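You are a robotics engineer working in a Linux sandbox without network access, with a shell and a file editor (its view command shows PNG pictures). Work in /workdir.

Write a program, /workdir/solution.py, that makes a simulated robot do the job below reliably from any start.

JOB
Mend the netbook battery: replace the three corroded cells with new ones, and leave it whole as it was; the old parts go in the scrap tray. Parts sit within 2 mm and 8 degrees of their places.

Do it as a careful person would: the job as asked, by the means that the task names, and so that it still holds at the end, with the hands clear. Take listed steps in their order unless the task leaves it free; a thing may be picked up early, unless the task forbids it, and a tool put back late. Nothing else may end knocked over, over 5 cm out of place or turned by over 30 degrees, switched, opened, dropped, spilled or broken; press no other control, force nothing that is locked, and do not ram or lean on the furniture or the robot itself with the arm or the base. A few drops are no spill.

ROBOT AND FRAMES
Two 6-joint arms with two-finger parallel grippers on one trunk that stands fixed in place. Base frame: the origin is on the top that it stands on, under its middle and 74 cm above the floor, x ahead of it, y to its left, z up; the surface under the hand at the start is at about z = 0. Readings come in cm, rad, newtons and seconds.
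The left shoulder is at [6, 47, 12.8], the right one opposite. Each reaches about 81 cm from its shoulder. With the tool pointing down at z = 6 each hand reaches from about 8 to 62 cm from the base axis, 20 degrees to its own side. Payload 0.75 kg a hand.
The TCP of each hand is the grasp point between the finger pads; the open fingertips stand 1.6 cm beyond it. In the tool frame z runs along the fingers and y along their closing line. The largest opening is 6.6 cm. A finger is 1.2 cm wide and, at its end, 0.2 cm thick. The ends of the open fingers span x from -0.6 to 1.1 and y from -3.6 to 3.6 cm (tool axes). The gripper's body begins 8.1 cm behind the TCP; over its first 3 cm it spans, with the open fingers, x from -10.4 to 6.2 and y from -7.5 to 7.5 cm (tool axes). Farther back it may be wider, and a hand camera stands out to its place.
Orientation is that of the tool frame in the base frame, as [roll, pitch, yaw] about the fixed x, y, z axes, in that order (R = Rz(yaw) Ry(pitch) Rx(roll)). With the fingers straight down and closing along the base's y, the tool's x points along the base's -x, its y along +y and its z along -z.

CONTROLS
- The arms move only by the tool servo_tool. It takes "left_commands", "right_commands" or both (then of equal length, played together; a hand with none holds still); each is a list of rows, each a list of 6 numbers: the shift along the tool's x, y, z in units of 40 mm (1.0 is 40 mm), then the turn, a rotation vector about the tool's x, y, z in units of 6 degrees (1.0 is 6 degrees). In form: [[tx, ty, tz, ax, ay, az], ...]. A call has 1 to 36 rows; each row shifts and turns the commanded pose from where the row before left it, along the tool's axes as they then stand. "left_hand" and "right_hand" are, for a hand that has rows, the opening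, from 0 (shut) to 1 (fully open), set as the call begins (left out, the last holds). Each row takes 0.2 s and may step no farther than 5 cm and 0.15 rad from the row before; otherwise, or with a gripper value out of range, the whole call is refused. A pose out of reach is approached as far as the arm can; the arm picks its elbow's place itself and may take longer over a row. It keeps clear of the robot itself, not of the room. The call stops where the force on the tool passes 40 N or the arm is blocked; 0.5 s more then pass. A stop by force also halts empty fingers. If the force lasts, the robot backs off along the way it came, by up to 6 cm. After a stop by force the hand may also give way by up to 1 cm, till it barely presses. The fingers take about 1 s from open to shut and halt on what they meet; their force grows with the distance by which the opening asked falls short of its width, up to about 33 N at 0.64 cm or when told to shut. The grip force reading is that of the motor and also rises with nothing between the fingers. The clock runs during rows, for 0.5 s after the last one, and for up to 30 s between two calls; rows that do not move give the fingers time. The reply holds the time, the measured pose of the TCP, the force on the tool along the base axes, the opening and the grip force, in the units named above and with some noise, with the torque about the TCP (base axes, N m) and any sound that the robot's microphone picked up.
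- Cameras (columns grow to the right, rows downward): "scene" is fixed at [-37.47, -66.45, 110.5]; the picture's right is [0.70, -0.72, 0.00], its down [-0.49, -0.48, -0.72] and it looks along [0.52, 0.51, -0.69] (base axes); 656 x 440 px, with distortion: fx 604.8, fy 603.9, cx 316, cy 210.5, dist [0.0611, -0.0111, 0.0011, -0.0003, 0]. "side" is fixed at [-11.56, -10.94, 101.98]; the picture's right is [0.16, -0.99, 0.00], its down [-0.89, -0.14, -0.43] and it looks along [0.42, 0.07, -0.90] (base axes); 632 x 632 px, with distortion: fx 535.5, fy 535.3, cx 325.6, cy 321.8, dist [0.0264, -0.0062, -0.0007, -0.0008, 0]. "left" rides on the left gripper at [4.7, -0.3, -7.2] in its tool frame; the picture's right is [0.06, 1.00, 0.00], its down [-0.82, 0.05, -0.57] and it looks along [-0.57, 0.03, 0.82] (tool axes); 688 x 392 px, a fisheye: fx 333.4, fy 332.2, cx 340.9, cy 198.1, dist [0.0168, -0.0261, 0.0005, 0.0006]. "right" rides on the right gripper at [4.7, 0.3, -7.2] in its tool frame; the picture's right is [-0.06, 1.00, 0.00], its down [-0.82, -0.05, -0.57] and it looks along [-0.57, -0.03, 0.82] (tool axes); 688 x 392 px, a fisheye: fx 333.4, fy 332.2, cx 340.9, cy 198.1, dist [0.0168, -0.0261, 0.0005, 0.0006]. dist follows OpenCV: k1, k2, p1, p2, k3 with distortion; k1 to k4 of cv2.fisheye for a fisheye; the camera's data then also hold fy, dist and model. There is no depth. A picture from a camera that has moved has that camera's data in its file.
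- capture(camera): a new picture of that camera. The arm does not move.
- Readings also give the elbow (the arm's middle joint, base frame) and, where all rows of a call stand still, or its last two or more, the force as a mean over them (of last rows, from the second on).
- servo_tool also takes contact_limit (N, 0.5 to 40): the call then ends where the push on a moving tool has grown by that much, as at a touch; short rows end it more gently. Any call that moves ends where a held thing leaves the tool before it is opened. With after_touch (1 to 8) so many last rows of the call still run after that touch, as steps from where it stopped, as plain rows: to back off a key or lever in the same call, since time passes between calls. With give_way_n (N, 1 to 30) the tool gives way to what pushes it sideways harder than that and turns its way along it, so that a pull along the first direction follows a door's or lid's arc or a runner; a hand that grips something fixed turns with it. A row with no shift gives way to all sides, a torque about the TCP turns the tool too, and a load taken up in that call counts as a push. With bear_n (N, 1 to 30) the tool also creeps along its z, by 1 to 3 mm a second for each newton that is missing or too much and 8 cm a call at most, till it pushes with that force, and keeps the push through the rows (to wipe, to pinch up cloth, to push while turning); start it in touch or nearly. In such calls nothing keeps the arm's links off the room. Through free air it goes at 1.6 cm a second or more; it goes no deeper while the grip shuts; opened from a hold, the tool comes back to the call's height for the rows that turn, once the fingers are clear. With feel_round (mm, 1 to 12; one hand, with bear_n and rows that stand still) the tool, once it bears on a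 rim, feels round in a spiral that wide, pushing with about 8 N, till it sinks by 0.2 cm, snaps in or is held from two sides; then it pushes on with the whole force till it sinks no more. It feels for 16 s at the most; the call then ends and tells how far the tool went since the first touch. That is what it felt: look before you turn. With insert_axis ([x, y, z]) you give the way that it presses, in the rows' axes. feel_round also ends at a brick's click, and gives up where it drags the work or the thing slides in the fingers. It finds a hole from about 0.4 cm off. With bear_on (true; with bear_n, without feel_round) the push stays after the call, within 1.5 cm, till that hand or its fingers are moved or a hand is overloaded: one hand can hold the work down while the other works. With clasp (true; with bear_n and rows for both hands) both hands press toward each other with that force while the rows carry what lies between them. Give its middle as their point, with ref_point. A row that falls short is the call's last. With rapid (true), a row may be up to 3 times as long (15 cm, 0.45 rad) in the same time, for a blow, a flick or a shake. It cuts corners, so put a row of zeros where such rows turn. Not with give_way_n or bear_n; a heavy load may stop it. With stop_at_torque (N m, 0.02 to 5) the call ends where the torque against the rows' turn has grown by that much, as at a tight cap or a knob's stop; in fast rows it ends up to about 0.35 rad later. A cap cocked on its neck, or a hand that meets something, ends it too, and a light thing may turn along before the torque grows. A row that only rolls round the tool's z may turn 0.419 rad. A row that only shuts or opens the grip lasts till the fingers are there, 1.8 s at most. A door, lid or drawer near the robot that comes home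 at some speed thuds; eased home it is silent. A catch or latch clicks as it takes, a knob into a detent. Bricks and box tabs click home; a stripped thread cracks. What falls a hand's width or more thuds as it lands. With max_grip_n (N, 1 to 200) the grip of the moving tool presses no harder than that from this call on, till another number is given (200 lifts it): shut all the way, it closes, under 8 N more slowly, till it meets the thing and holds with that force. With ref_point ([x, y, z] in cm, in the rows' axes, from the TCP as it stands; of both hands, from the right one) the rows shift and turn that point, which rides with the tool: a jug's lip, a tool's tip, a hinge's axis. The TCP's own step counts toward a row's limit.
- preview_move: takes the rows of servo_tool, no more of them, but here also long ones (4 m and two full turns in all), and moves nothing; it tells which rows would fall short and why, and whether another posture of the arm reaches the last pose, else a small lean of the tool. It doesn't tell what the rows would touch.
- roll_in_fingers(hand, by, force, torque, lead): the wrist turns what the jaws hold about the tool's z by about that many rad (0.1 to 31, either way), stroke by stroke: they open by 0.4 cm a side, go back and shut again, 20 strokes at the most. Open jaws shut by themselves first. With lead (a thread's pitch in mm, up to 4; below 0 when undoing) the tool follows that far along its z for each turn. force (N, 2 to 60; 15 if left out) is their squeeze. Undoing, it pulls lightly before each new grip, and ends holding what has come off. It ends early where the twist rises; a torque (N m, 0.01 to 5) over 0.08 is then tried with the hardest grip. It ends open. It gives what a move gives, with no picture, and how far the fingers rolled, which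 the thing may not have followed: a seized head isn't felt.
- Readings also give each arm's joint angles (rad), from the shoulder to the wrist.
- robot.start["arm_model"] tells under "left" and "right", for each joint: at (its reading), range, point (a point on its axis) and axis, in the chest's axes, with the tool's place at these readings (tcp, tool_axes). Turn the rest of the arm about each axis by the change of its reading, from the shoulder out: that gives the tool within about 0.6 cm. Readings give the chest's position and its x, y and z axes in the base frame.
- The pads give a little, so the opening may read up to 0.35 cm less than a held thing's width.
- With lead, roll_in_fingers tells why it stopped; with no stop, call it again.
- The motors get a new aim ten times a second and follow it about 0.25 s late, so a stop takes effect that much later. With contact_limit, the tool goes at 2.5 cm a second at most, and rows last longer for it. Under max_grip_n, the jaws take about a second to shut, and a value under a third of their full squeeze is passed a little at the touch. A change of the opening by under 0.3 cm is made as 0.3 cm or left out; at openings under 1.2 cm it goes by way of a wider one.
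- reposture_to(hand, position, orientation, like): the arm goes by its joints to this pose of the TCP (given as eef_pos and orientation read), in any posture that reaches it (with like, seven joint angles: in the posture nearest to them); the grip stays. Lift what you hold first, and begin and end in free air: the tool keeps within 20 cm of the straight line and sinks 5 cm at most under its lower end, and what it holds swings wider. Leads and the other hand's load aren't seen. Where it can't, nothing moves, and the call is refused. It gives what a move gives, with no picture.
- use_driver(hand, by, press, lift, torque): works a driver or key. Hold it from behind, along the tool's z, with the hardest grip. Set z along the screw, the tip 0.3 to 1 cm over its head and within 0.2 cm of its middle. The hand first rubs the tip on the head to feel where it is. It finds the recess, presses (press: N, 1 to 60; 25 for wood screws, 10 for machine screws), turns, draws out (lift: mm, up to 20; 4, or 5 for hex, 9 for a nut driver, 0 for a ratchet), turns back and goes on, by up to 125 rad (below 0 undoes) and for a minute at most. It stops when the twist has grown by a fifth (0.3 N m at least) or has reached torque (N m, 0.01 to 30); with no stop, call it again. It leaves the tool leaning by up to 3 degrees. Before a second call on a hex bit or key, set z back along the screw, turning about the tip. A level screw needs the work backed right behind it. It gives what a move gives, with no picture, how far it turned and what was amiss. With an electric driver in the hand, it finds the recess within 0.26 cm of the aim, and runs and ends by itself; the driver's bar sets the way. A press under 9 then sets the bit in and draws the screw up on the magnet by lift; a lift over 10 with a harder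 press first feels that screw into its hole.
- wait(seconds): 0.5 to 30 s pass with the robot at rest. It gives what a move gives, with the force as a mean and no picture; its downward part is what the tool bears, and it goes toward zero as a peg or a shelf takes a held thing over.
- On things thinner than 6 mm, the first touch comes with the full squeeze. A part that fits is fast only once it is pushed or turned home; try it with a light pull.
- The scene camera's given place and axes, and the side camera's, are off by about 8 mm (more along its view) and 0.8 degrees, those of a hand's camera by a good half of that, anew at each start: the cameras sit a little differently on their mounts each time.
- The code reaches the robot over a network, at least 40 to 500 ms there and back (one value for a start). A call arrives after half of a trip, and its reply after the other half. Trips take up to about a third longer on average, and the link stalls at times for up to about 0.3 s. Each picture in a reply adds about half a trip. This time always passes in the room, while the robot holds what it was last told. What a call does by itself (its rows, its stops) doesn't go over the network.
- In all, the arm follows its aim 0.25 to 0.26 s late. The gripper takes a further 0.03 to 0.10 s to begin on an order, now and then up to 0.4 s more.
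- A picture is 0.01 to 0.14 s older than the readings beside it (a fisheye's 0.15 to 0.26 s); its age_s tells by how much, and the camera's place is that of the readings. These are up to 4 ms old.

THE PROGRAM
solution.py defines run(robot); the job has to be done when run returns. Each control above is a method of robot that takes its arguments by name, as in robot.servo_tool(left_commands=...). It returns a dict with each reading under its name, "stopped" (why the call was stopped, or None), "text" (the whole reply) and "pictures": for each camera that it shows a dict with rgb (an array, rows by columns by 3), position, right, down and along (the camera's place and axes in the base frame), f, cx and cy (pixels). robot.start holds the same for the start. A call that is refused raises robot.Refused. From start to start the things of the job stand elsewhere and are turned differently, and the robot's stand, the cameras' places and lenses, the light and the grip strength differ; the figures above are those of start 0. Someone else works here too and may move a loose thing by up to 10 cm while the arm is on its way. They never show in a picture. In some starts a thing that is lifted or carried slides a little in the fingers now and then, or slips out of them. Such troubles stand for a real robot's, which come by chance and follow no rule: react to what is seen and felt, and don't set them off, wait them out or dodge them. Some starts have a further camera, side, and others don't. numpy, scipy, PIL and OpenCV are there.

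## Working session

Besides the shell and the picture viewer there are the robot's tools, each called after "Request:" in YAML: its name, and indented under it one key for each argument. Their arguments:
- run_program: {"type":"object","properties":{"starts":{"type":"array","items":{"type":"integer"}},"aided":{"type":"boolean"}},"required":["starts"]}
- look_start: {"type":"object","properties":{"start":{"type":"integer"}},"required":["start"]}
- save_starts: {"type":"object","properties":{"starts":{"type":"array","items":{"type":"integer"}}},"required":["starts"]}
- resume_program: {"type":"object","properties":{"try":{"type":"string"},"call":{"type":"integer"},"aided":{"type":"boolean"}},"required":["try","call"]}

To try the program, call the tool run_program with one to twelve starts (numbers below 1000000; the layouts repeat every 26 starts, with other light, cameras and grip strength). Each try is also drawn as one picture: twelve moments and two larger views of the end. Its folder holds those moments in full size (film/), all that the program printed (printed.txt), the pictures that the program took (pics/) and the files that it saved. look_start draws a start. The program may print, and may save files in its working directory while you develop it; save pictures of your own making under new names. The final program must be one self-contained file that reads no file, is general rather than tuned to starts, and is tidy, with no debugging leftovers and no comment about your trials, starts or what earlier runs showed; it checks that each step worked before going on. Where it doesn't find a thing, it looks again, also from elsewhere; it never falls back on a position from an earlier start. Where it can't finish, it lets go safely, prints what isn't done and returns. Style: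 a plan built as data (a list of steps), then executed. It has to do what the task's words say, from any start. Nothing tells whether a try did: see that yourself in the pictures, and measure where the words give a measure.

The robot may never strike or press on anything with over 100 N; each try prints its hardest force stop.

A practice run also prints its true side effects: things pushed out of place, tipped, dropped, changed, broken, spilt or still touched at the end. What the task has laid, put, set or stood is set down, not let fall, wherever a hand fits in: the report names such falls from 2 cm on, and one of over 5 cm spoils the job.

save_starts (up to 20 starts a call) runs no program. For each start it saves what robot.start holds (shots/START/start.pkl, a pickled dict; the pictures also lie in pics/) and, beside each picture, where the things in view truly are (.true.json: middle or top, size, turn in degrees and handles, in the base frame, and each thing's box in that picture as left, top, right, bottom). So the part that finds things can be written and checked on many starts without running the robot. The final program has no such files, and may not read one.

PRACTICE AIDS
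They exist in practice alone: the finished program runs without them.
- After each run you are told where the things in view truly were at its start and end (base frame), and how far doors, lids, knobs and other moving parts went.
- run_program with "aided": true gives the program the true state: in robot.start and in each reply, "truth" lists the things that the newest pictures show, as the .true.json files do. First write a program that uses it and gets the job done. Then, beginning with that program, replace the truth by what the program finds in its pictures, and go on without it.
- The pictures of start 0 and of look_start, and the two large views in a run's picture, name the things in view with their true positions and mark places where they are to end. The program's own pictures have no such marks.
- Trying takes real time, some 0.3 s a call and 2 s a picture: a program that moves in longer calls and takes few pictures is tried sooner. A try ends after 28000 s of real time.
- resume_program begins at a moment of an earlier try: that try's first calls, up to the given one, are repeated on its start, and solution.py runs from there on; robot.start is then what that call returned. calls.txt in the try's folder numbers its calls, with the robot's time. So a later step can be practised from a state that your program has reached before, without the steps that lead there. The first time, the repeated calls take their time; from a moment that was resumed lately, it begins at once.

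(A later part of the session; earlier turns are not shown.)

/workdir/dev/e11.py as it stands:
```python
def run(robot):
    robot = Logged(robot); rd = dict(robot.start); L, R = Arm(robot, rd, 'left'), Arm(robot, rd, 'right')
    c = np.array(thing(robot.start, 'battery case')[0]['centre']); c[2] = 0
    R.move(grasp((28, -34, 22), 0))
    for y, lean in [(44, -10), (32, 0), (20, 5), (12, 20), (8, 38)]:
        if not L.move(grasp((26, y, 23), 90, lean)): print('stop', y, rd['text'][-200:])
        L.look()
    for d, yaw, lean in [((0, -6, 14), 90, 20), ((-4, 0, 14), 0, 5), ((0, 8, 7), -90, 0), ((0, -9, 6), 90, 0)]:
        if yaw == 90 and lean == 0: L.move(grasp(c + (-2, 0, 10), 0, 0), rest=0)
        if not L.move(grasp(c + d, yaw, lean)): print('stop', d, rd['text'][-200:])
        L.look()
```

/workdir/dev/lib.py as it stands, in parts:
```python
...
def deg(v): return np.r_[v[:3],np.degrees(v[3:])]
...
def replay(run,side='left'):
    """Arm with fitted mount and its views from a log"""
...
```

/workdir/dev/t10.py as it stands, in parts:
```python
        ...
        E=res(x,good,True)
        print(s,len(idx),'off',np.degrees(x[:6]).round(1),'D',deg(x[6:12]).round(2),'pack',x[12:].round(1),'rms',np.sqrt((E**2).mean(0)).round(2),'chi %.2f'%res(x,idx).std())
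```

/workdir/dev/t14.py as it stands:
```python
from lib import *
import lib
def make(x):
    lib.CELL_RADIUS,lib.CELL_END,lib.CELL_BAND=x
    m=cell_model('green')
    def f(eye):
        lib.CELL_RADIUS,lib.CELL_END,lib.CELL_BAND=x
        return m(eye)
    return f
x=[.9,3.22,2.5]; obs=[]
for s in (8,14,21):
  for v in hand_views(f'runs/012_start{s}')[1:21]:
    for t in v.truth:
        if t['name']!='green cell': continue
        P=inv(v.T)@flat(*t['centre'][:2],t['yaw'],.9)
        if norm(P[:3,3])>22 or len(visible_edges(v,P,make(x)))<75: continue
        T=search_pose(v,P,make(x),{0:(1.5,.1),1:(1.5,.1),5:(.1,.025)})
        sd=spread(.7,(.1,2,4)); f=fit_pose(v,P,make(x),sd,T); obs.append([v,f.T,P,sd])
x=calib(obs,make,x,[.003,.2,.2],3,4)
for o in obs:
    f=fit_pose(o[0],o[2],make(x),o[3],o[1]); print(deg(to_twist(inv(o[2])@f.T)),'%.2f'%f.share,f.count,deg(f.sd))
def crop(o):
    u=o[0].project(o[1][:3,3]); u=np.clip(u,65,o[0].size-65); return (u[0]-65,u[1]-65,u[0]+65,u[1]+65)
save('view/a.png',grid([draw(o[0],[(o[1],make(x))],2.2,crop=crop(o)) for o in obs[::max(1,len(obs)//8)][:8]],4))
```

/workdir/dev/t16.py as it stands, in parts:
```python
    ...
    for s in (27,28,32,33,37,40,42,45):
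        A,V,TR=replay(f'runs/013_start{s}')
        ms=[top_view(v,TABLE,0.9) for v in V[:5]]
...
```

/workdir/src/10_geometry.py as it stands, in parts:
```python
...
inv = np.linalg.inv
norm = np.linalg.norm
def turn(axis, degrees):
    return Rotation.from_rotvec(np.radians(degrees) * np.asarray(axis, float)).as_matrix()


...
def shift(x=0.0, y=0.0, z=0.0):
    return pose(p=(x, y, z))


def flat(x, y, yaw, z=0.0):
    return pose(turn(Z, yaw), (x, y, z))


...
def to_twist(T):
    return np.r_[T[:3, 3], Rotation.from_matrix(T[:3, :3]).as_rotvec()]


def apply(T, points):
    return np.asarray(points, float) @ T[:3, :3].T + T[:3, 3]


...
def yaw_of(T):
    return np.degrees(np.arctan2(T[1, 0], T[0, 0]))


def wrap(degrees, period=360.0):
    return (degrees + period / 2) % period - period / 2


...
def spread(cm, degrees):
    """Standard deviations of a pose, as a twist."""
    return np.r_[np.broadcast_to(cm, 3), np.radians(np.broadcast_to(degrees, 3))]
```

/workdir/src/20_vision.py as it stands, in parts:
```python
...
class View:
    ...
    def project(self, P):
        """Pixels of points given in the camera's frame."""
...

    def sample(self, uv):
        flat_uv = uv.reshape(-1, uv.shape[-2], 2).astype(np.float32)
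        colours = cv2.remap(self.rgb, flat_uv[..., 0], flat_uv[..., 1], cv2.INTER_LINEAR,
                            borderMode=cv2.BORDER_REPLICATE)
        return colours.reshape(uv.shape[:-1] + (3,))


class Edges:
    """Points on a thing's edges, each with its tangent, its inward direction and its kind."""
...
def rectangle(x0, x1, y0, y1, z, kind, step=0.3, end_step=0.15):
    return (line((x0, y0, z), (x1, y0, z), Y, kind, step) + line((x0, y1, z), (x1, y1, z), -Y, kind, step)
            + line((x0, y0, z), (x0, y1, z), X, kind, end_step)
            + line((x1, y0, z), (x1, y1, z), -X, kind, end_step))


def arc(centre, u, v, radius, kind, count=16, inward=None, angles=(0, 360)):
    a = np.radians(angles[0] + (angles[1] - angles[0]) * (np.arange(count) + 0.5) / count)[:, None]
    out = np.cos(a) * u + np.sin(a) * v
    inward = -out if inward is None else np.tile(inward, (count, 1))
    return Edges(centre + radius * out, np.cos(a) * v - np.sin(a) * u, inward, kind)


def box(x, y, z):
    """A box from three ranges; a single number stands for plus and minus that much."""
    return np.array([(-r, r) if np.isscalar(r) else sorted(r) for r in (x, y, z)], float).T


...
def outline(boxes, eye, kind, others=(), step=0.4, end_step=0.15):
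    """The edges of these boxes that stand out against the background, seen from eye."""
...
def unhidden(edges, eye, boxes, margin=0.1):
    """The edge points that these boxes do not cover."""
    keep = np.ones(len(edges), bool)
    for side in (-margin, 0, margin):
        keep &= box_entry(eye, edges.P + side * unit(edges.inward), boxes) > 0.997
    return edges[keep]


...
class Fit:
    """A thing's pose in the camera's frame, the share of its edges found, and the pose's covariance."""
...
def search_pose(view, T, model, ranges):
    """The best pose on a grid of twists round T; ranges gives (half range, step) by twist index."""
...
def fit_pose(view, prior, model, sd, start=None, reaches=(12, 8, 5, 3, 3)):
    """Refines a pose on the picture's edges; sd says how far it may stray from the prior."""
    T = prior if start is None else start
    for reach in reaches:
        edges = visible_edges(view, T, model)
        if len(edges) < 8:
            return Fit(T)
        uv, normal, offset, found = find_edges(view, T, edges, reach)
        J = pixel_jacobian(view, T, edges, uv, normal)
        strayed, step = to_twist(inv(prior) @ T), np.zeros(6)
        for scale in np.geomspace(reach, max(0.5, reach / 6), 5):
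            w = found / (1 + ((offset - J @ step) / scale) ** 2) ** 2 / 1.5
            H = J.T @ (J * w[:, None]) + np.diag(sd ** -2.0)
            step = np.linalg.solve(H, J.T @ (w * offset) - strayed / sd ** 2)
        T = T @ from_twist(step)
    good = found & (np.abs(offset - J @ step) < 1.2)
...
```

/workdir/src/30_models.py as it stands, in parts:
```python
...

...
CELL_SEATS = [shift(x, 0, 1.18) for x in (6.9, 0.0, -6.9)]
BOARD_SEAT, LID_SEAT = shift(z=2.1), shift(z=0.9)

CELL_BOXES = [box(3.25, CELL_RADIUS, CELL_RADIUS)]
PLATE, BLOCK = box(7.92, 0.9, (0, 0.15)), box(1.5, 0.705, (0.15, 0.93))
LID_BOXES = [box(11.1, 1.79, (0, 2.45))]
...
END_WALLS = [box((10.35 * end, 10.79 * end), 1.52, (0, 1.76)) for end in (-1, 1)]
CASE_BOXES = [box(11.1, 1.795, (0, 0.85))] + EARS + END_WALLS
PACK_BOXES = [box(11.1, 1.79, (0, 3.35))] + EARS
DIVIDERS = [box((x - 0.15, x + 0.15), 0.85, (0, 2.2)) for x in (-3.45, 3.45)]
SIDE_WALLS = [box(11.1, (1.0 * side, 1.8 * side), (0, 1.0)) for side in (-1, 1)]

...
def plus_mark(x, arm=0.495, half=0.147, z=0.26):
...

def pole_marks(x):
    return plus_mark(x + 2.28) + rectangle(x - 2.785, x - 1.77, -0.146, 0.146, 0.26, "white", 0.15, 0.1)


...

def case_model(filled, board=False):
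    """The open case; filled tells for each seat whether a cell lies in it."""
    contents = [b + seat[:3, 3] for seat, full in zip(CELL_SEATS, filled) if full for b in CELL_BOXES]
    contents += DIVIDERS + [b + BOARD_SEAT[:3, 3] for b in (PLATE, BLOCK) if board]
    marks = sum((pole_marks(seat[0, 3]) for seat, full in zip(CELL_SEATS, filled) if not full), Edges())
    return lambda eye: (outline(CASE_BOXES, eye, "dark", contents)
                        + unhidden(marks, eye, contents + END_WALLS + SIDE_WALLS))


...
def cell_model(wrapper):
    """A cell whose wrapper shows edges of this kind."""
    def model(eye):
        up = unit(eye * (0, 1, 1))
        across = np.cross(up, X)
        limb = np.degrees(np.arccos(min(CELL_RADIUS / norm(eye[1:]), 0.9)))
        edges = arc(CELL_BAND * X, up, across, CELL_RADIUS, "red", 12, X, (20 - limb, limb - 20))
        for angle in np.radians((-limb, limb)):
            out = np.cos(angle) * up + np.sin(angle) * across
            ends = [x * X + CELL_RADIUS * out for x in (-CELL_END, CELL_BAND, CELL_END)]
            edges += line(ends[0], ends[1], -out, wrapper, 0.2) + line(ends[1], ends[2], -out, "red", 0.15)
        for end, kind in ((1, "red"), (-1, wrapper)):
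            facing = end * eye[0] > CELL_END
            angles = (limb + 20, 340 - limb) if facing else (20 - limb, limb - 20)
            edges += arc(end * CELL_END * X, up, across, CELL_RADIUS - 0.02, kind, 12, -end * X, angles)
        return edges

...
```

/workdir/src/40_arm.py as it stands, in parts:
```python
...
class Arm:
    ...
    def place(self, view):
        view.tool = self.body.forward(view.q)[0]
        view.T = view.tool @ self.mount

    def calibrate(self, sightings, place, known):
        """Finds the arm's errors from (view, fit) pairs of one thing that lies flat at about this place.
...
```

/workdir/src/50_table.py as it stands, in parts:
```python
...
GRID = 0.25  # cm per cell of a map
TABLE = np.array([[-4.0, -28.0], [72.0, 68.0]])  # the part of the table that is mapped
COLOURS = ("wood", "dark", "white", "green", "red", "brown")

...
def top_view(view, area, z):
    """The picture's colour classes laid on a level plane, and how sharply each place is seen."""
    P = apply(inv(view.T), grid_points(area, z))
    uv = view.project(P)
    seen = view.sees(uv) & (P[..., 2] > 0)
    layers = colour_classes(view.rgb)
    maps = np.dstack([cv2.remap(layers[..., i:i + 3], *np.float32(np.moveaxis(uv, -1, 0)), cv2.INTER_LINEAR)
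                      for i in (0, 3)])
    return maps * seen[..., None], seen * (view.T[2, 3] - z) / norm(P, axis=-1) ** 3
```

View /workdir/view/a.png

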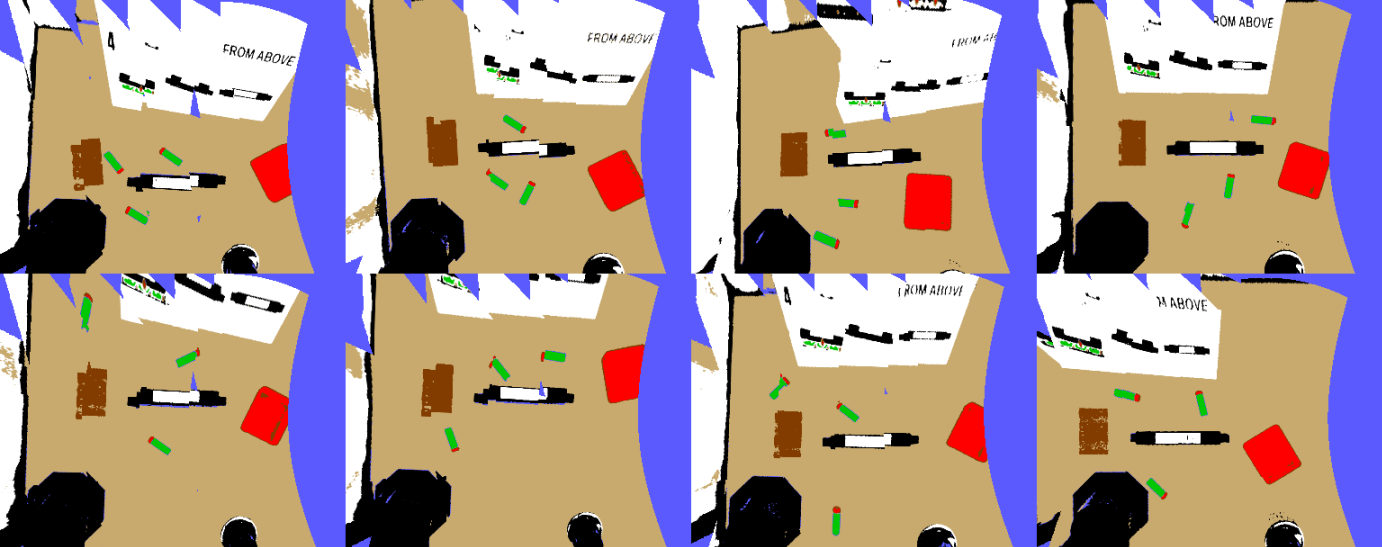

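```bash
cd /workdir; python3 - <<'E'
s=open('/workdir/src/20_vision.py').read()
s=s.replace('''    return Fit(T, good.mean(), int(good.sum()), inv(H))''','''    lengthwise = np.abs(edges.along[:, 0]) > 0.7
    share = min([good.mean()] + [good[group].mean() for group in (lengthwise, ~lengthwise) if group.sum() > 8])
    return Fit(T, share, int(good.sum()), inv(H))''')
s=s.replace('''    def sample(self, uv):''','''    def without(self, T, boxes):
        """This view with a thing at T (in the camera's frame) blanked out."""
        mask = self.hidden.astype(np.uint8)
        for lo, hi in boxes:
            cuts = np.linspace(lo[0], hi[0], int(hi[0] - lo[0]) + 2)
            for ends in zip(cuts, cuts[1:]):
                corners = [(x, y, z) for x in ends for y in (lo[1], hi[1]) for z in (lo[2], hi[2])]
                hull = cv2.convexHull(np.rint(self.project(apply(T, corners))).astype(np.int32))
                cv2.fillConvexPoly(mask, hull, 1)
                cv2.polylines(mask, [hull], True, 1, 5)
        view = copy.copy(self)
        view.hidden = mask > 0
        return view

    def sample(self, uv):''')
open('/workdir/src/20_vision.py','w').write(s)
s=open('/workdir/src/30_models.py').read()
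s=s.replace('''def case_model(filled, board=False):
    """The open case; filled tells for each seat whether a cell lies in it."""
    contents = [b + seat[:3, 3] for seat, full in zip(CELL_SEATS, filled) if full for b in CELL_BOXES]
    contents += DIVIDERS + [b + BOARD_SEAT[:3, 3] for b in (PLATE, BLOCK) if board]
    marks = sum((pole_marks(seat[0, 3]) for seat, full in zip(CELL_SEATS, filled) if not full), Edges())
    return lambda eye: (outline(CASE_BOXES, eye, "dark", contents)
                        + unhidden(marks, eye, contents + END_WALLS + SIDE_WALLS))
''','''def case_model(contents, poles=0):
    """The open case with these boxes in it; poles is the sign of x at each seat's plus mark, or 0 for no marks."""
    contents = contents + DIVIDERS
    marks = sum((pole_marks(x, poles) for x in SEAT_X if poles), Edges())
    return lambda eye: (outline(CASE_BOXES, eye, "dark", contents)
                        + unhidden(marks, eye, contents + END_WALLS + SIDE_WALLS))


def tray_model(eye):
    edges = outline(TRAY_BOXES, eye, "red", step=0.3, end_step=0.3)
    return edges[(np.abs(edges.P[:, :2]) < TRAY_BOXES[0][1, :2] - 1.2).any(1)]
''')
s=s.replace('''def pole_marks(x):
    return plus_mark(x + 2.28) + rectangle(x - 2.785, x - 1.77, -0.146, 0.146, 0.26, "white", 0.15, 0.1)''','''def pole_marks(x, poles):
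    minus = x - 2.28 * poles
    return plus_mark(x + 2.28 * poles) + rectangle(minus - 0.507, minus + 0.507, -0.146, 0.146, 0.26, "white", 0.15, 0.1)''')
s=s.replace('''CELL_SEATS = [shift(x, 0, 1.18) for x in (6.9, 0.0, -6.9)]
''','''SEAT_X, SEAT_Z = (6.9, 0.0, -6.9), 1.18
''')
s=s.replace('''SIDE_WALLS =''','''TRAY_BOXES = [box(5.5, 6.5, (1.0, 2.4))]
SIDE_WALLS =''')
open('/workdir/src/30_models.py','w').write(s)
E
cat >> src/50_table.py <<'E'


def disc(cm):
    size = int(cm / GRID) // 2 * 2 + 1
    return cv2.getStructuringElement(cv2.MORPH_ELLIPSE, (size, size))


def broad(mask, cm):
    """The parts of a map that are at least this wide."""
    return cv2.morphologyEx(mask.astype(np.uint8), cv2.MORPH_OPEN, disc(cm)) > 0


def patch(x, y, mirror=False):
    """Sample points over a rectangle, with its mirror images in both axes if asked."""
    lo, hi = box(x, y, 0)[:, :2]
    axes = [np.linspace(a, b, min(int((b - a) / 0.45) + 2, 8)) for a, b in zip(lo, hi)]
    points = np.stack(np.meshgrid(*axes), -1).reshape(-1, 2)
    return np.concatenate([points * flip for flip in ((1, 1), (1, -1), (-1, 1), (-1, -1))])[::3] if mirror else points


class Kind:
    """How one kind of thing looks and is held.

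    pattern lists (colours, weight, points) as seen from above on the level pattern_z; its first entry covers the
    middle. rest_z is the origin's height on the table, width and pinch say where the fingertips hold it."""

    def __init__(self, name, model, boxes, pattern, pattern_z, period=180, rest_z=0.0, width=0.0, pinch=0.0):
        self.name, self.model, self.boxes, self.pattern, self.pattern_z = name, model, boxes, pattern, pattern_z
        self.period, self.rest_z, self.width, self.pinch = period, rest_z, width, pinch


def cell_kind(name, wrapper, colours):
    pattern = [(colours, 0.5, patch((-2.9, 2.1), 0.5)), (["red"], 0.25, patch((2.7, 3.1), 0.45)),
               (["wood"], 0.25, np.r_[patch((0, 3), (1.9, 2.3), True), patch((4.4, 4.8), (0, 0.5), True)])]
    return Kind(name, cell_model(wrapper), CELL_BOXES, pattern, 1.0, 360, CELL_RADIUS, 1.8, -0.46)


LABELLED = [(["white"], 0.35, patch(5.4, 1.0)), (["dark"], 0.4, patch((6.7, 10.6), (0.2, 1.3), True)),
            (["wood"], 0.25, patch((0, 10), (4.6, 5.0), True))]
PACK = Kind("battery", pack_model, PACK_BOXES, LABELLED, 3.4, width=3.6, pinch=1.6)
LID = Kind("lid", lid_model, LID_BOXES, LABELLED, 2.5, width=3.6, pinch=0.7)
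CASE = Kind("case", case_model([]), CASE_BOXES,
            [(["dark", "green", "brown", "red"], 0.25, patch(6, 0.7)), (["dark"], 0.25, patch((0, 11), (1.3, 1.6), True)),
             (["dark"], 0.25, patch((11.4, 13.2), (0, 0.9), True)),
             (["wood"], 0.25, np.r_[patch((0, 12), (3.2, 3.6), True), patch((14.6, 15), (0, 1), True)])], 0.9)
BOARD = Kind("board", board_model, [PLATE, BLOCK],
             [(["white"], 0.3, patch(0.9, 0.3)), (["green"], 0.45, patch((2.3, 7.5), (0.1, 0.6), True)),
              (["wood"], 0.25, patch((0, 7), (1.7, 2.1), True))], 0.5, width=1.41, pinch=0.33)
NEW_CELL = cell_kind("new cell", "green", ["green"])
OLD_CELL = cell_kind("corroded cell", "brown", ["brown", "white", "dark"])
TRAY = Kind("scrap tray", tray_model, TRAY_BOXES,
            [(["red", "brown", "white", "dark"], 0.1, patch(3, 4)),
             (["red"], 0.55, np.r_[patch((4.7, 5.1), (0, 5.2), True), patch((0, 4.2), (5.7, 6.1), True)]),
             (["wood"], 0.35, np.r_[patch((6.3, 6.7), (0, 5.2), True), patch((0, 4.2), (7.3, 7.7), True)])], 2.0)


def pattern_matches(view, kind, area, most=5):
    """Poses on the table where the picture's colours suit this kind of thing, the best first."""
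    layers, steep = top_view(view, area, kind.pattern_z)
    seen = steep > 0.3
    maps = [layers[..., [COLOURS.index(c) for c in colours]].sum(-1) * seen for colours, _, _ in kind.pattern]
    backdrop = broad(layers[..., 1:3].sum(-1) > 0.5, 9)
    key = cv2.dilate(np.uint8((maps[0] > 0.5) & ~backdrop), disc(0.8)) > 0
    centres = np.argwhere(key[::2, ::2]) * 2
    yaws = np.arange(0, kind.period, 5.0)
    score = np.zeros((len(yaws), len(centres)))
    pad = int(16 / GRID)
    for (_, weight, points), match in zip(kind.pattern, maps):
        votes = np.pad(2 * match - seen, pad).astype(np.float32)
        stride = (votes.shape[1], 1)
        for row, yaw in zip(score, yaws):
            offsets = np.rint(points @ turn(Z, yaw)[:2, :2].T / GRID).astype(int) @ stride
            row += weight * votes.ravel()[((centres + pad) @ stride)[:, None] + offsets].mean(1)
    found = []
    while len(centres) and len(found) < most and score.max() > 0.35:
        i, j = np.unravel_index(score.argmax(), score.shape)
        found.append(flat(*(area[0] + centres[j] * GRID), yaws[i], kind.rest_z))
        local = (centres - centres[j]) * GRID @ turn(Z, yaws[i])[:2, :2]
        score[:, (np.abs(local) < kind.boxes[0][1, :2] + 0.4).all(1)] = 0
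    return found


def fit_near(view, model, place, sd, search=(0.8, 0.8, 0, 6)):
    """Fits a model round a place in the base frame; search gives the range in x, y, z and yaw."""
    prior = inv(view.T) @ place
    fine = max(0.05, 0.006 * norm(prior[:3, 3]))
    ranges = {0: (search[0], 2 * fine), 1: (search[1], fine), 2: (search[2], 0.7), 5: (np.radians(search[3]), 0.015)}
    fit = fit_pose(view, prior, model, sd, search_pose(view, prior, model, ranges))
    fit.place = view.T @ fit.T
    return fit


def sound(fit, within=0.15):
    return fit.share > 0.6 and fit.count > 30 and fit.sd[:2].max() < within


def sightings(view, kind, area=TABLE, model=None, rough=False):
    """Fits of all things of a kind that lie on the table in this picture; rough allows for an uncalibrated arm."""
    sd, search = (spread(1.5, 4), (1.6, 1.0, 2.8, 5)) if rough else (LYING, (0.9, 0.8, 0, 7))
    fits = [fit_near(view, model or kind.model, T, sd, search) for T in pattern_matches(view, kind, area)]
    return [fit for fit in fits if sound(fit, 0.3)]
E
python3 - <<'E'
s=open('/workdir/src/50_table.py').read()
s=s.replace("and how sharply each place is seen","and how steeply each place is seen").replace("/ norm(P, axis=-1) ** 3","/ norm(P, axis=-1)")
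s=s.replace('COLOURS = (','LYING = spread((1.0, 1.0, 0.08), (0.4, 0.3, 6))  # how well the pose of a thing on the table is known\nCOLOURS = (')
open('/workdir/src/50_table.py','w').write(s)
E
cat > dev/t17.py <<'E'
from lib import *
import time
for s in (27,28,32,33,37,40,42,45):
    A,V,TR=replay(f'runs/013_start{s}'); t0=time.time()
    S=[(v,f) for v in V for f in sightings(v,PACK,rough=True)]
    print(s,'pack',[(V.index(v),round(f.share,2)) for v,f in S],'t %.1f'%(time.time()-t0))
    ref=flat(*S[0][1].place[:2,3],wrap(yaw_of(S[0][1].place)+90,180)-90)
    for v,f in S:
        if f.place[:3,0]@ref[:3,0]<0: f.T=f.T@flat(0,0,180); F=np.diag([-1,-1,1,-1,-1,1]); f.cov=F@f.cov@F
    P,chi=A.calibrate(S,ref,False)
    C=[t for t in TR if t['name']=='battery case'][0]; G=flat(*C['centre'][:2],C['yaw'])@inv(P)
    print('   chi %.2f'%chi,deg(to_twist(G)))
    for v in V: A.place(v)
    for K,name in ((NEW_CELL,'green cell'),(TRAY,'scrap tray'),(OLD_CELL,'x'),(BOARD,'x')):
        t0=time.time(); out=[]
        for i,v in enumerate(V):
            for f in sightings(v,K):
                W=G@f.place; c=[(norm(W[:2,3]-t['centre'][:2]),k,wrap(yaw_of(W)-t['yaw'],K.period),W[2,3]) for k,t in enumerate(t for t in TR if t['name']==name)]
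                out.append('v%d:'%i+('#%d %.2f %.0f %.2f'%(min(c)[1],min(c)[0],min(c)[2],f.share) if c else 'FALSE %s %.2f'%(W[:2,3],f.share)))
        print('  ',K.name,'t %.1f'%(time.time()-t0),' | '.join(out))
E
python3 dev/t17.py
```

```text
27 pack [(2, np.float64(1.0)), (3, np.float64(1.0)), (4, np.float64(1.0)), (5, np.float64(1.0)), (6, np.float64(1.0)), (7, np.float64(0.95)), (8, np.float64(0.92))] t 1.3
   chi 0.47 [0.206 0.149 0.    0.    0.    0.457]
   new cell t 0.7 v1:#0 0.19 0 0.75 | v1:#2 0.07 0 0.61 | v2:#1 0.08 -0 0.75 | v2:#0 0.17 0 0.67 | v3:#2 0.09 1 0.67 | v3:#0 0.20 1 0.83 | v3:#1 0.08 -0 0.67 | v4:#1 0.04 -0 0.67 | v5:#1 0.07 -1 0.72 | v5:#2 0.12 1 0.75 | v5:#0 0.27 1 0.89 | v6:#1 0.05 -0 0.67 | v6:#2 0.09 0 0.93 | v7:#1 0.07 0 1.00 | v7:#2 0.06 0 1.00 | v8:#2 0.21 0 0.87 | v8:#1 0.05 -0 0.76 | v8:#0 0.37 1 0.90 | v8:#0 0.34 1 0.88
   scrap tray t 0.6 v4:#0 0.11 0 0.95
   corroded cell t 1.2 
   board t 0.5 
28 pack [(2, np.float64(1.0)), (3, np.float64(1.0)), (4, np.float64(1.0)), (5, np.float64(1.0)), (6, np.float64(1.0)), (7, np.float64(0.95)), (8, np.float64(1.0))] t 1.5
   chi 0.84 [-0.216  0.054  0.     0.     0.    -0.354]
   new cell t 0.7 v2:#0 0.10 -0 0.69 | v2:#2 0.15 0 0.67 | v3:#2 0.17 0 0.67 | v3:#0 0.05 -0 0.86 | v4:#0 0.07 -0 0.81 | v4:#1 0.09 -0 0.61 | v4:#2 0.28 1 0.98 | v5:#0 0.13 0 0.89 | v5:#2 0.15 0 0.93 | v5:#2 0.85 178 0.96 | v6:#0 0.11 -0 0.89 | v6:#2 0.16 0 0.96 | v7:#2 0.17 0 0.67 | v8:#0 0.28 0 0.81 | v8:#2 0.22 2 0.84
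   scrap tray t 0.6 v6:#0 0.42 0 0.92
   corroded cell t 1.2 
   board t 0.4 
32 pack [(2, np.float64(1.0)), (3, np.float64(1.0)), (4, np.float64(1.0)), (5, np.float64(1.0)), (6, np.float64(1.0)), (7, np.float64(0.99)), (8, np.float64(0.97))] t 1.0
   chi 0.43 [-2.246 -0.408  0.     0.     0.    -1.705]
   new cell t 0.5 v1:#2 0.32 -0 1.00 | v2:#0 0.13 -0 0.67 | v2:#1 0.16 1 0.78 | v3:#1 0.18 0 0.67 | v3:#0 0.11 -0 0.69 | v4:#1 0.23 0 0.75 | v4:#0 0.69 -1 1.00 | v5:#0 0.09 -1 0.85 | v7:#1 0.19 0 1.00 | v7:#0 0.04 -0 1.00 | v8:#0 0.11 -1 0.85
   scrap tray t 0.6 v3:#0 0.02 0 1.00 | v4:#0 0.02 0 1.00 | v5:#0 0.15 1 0.97 | v7:#0 0.82 1 0.76 | v8:#0 1.56 -90 0.83
   corroded cell t 1.0 
   board t 0.5 
33 pack [(2, np.float64(1.0)), (3, np.float64(1.0)), (4, np.float64(1.0)), (5, np.float64(1.0)), (6, np.float64(1.0)), (7, np.float64(0.93)), (8, np.float64(0.96))] t 1.2
   chi 0.75 [-0.694  0.267  0.     0.     0.    -0.239]
   new cell t 0.5 v1:#0 0.23 2 0.84 | v2:#0 0.13 0 0.73 | v2:#1 0.14 0 0.63 | v3:#1 0.15 -0 0.69 | v3:#2 0.04 -0 0.67 | v3:#0 0.62 1 0.96 | v4:#1 0.14 -0 0.69 | v4:#0 0.06 0 0.75 | v5:#2 0.15 -1 1.00 | v7:#2 0.11 -0 0.75 | v8:#2 0.04 -2 0.92 | v8:#2 0.04 1 1.00
   scrap tray t 0.5 v6:#0 0.36 -0 0.97
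   corroded cell t 1.0 
   board t 0.4 
37 pack [(2, np.float64(1.0)), (3, np.float64(1.0)), (4, np.float64(1.0)), (5, np.float64(1.0)), (6, np.float64(1.0)), (7, np.float64(0.94)), (8, np.float64(0.96))] t 1.1
   chi 0.51 [0.631 0.232 0.    0.    0.    0.539]
   new cell t 0.5 v1:#2 0.24 0 0.61 | v2:#1 0.07 0 0.78 | v2:#0 0.34 -1 0.92 | v3:#1 0.09 0 0.67 | v4:#1 0.09 -0 0.67 | v5:#1 0.12 0 1.00 | v6:#0 0.10 -0 0.67 | v7:#1 0.09 1 0.94 | v8:#1 0.09 3 0.82
   scrap tray t 0.5 v4:#0 0.40 0 0.65 | v6:#0 0.36 0 0.66 | v7:#0 0.78 -89 0.71
   corroded cell t 0.9 
   board t 0.4 
40 pack [(2, np.float64(1.0)), (4, np.float64(1.0)), (5, np.float64(1.0)), (6, np.float64(1.0)), (7, np.float64(0.93)), (8, np.float64(0.98))] t 1.1
   chi 0.51 [1.068 0.303 0.    0.    0.    1.072]
   new cell t 0.6 v1:#0 0.15 1 0.89 | v2:#0 0.12 0 0.78 | v2:#2 0.10 -0 0.78 | v3:#0 0.11 0 0.86 | v3:#1 0.15 -1 0.89 | v5:#2 0.10 0 0.73 | v5:#1 0.03 -0 0.92 | v6:#1 0.21 -2 0.99 | v6:#0 0.12 1 0.92 | v6:#2 0.06 -0 0.75 | v7:#1 0.31 0 0.93 | v7:#2 0.09 0 0.96 | v8:#0 0.34 -2 0.84 | v8:#1 0.28 -1 0.67 | v8:#0 0.30 -1 0.98
   scrap tray t 0.5 v4:#0 0.16 0 1.00 | v7:#0 1.23 0 0.94
   corroded cell t 1.0 
   board t 0.4 
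42 pack [(2, np.float64(1.0)), (3, np.float64(1.0)), (4, np.float64(1.0)), (5, np.float64(1.0)), (6, np.float64(1.0)), (7, np.float64(0.94)), (8, np.float64(0.94))] t 1.2
   chi 0.46 [-0.832  0.07   0.     0.     0.    -0.391]
   new cell t 0.5 v0:#2 0.17 -1 1.00 | v1:#1 0.15 1 0.86 | v2:#0 0.13 -1 0.67 | v2:#1 0.14 1 0.78 | v2:#2 0.15 -1 1.00 | v3:#2 0.19 -1 0.64 | v3:#0 0.11 -1 0.67 | v4:#0 0.08 -0 0.69 | v5:#0 0.04 -0 0.81 | v6:#0 0.07 -0 0.69 | v7:#0 0.15 0 0.98 | v8:#0 0.06 -0 0.85
   scrap tray t 0.5 v4:#0 0.16 0 0.95 | v6:#0 0.65 -0 0.79
   corroded cell t 1.0 
   board t 0.4 
45 pack [(1, np.float64(1.0)), (2, np.float64(1.0)), (3, np.float64(1.0)), (5, np.float64(1.0)), (6, np.float64(1.0)), (7, np.float64(0.86)), (8, np.float64(0.94))] t 1.2
   chi 0.58 [0.726 0.145 0.    0.    0.    0.577]
   new cell t 0.5 v1:#1 0.07 -1 0.67 | v1:#0 0.19 -1 0.83 | v2:#2 0.12 -0 0.67 | v2:#0 0.16 -0 0.89 | v2:#1 0.16 -3 1.00 | v3:#2 0.13 -1 0.67 | v3:#0 0.16 -0 0.81 | v3:#1 0.12 -0 0.94 | v4:#2 0.07 -0 0.67 | v5:#0 0.28 -0 0.89 | v5:#2 0.08 -0 0.67 | v6:#2 0.12 -1 0.75 | v7:#1 0.09 -0 0.81 | v7:#0 0.29 0 0.75 | v7:#2 0.24 -2 0.98 | v7:#2 0.08 5 0.81 | v8:#0 0.44 -0 0.78 | v8:#2 0.03 -0 0.88
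   scrap tray t 0.5 v3:#0 0.06 0 1.00 | v4:#0 0.04 1 1.00
   corroded cell t 1.0 
   board t 0.4 
```

```bash
cd /workdir; python3 - <<'E'
s=open('/workdir/src/30_models.py').read()
i=s.index('        for end, kind in ((1, "red")'); j=s.index('        return edges\n\n    return model')
s=s[:i]+'''        near_half = (20 - limb, limb - 20)
        edges += arc(CELL_END * X, up, across, CELL_RADIUS - 0.02, "red", 12, -X,
                     (limb + 20, 340 - limb) if eye[0] > CELL_END else near_half)
        edges += arc(-CELL_END * X, up, across, CAP_RADIUS if eye[0] < -CELL_END - 1 else CELL_RADIUS - 0.02,
                     wrapper, 12, X, near_half)
'''+s[j:]
s=s.replace("CELL_RADIUS, CELL_END, CELL_BAND = 0.9, 3.25, 2.5","CELL_RADIUS, CAP_RADIUS, CELL_END, CELL_BAND = 0.9, 0.66, 3.25, 2.5")
open('/workdir/src/30_models.py','w').write(s)
s=open('/workdir/dev/t14.py').read()
s=s.replace("lib.CELL_RADIUS,lib.CELL_END,lib.CELL_BAND=x","lib.CELL_RADIUS,lib.CELL_END,lib.CELL_BAND,lib.CAP_RADIUS=x").replace("x=[.9,3.22,2.5]","x=[.9,3.25,2.5,.66]").replace("[.003,.2,.2]","[.003,.2,.2,.2]")
open('/workdir/dev/t14.py','w').write(s)
E
python3 dev/t14.py | head -12
```

```text
x [0.899 3.252 2.499 0.707] mad 0.100
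x [0.899 3.253 2.5   0.72 ] mad 0.098
x [0.899 3.253 2.5   0.722] mad 0.098
sd [0.003 0.014 0.013 0.031]
[ 0.415 -0.1    0.108  0.    -0.09   0.928] 0.88 96 [0.074 0.025 0.097 0.1   0.716 0.289]
[ 0.442  0.029  0.194 -0.    -0.926  0.999] 0.91 98 [0.061 0.069 0.087 0.1   0.779 0.635]
[ 0.268 -0.098 -0.157  0.     0.36   0.823] 0.88 96 [0.114 0.009 0.144 0.1   0.834 0.286]
[-0.158  0.49   0.172 -0.    -0.376 -0.262] 1.00 104 [0.016 0.04  0.06  0.1   1.559 1.059]
[-0.17   0.141 -0.031  0.     1.156  0.731] 0.88 96 [0.075 0.028 0.088 0.1   0.647 0.296]
[-0.074  0.627  0.03  -0.     0.215  0.544] 0.95 80 [0.112 0.132 0.187 0.1   1.589 1.195]
[-0.846 -0.107 -0.311  0.001 -1.746 -5.358] 1.00 86 [0.025 0.107 0.141 0.1   1.563 1.233]
[ 0.42  -0.725  0.108 -0.     0.492 -2.695] 0.83 51 [0.158 0.069 0.187 0.1   1.91  0.83 ]
```

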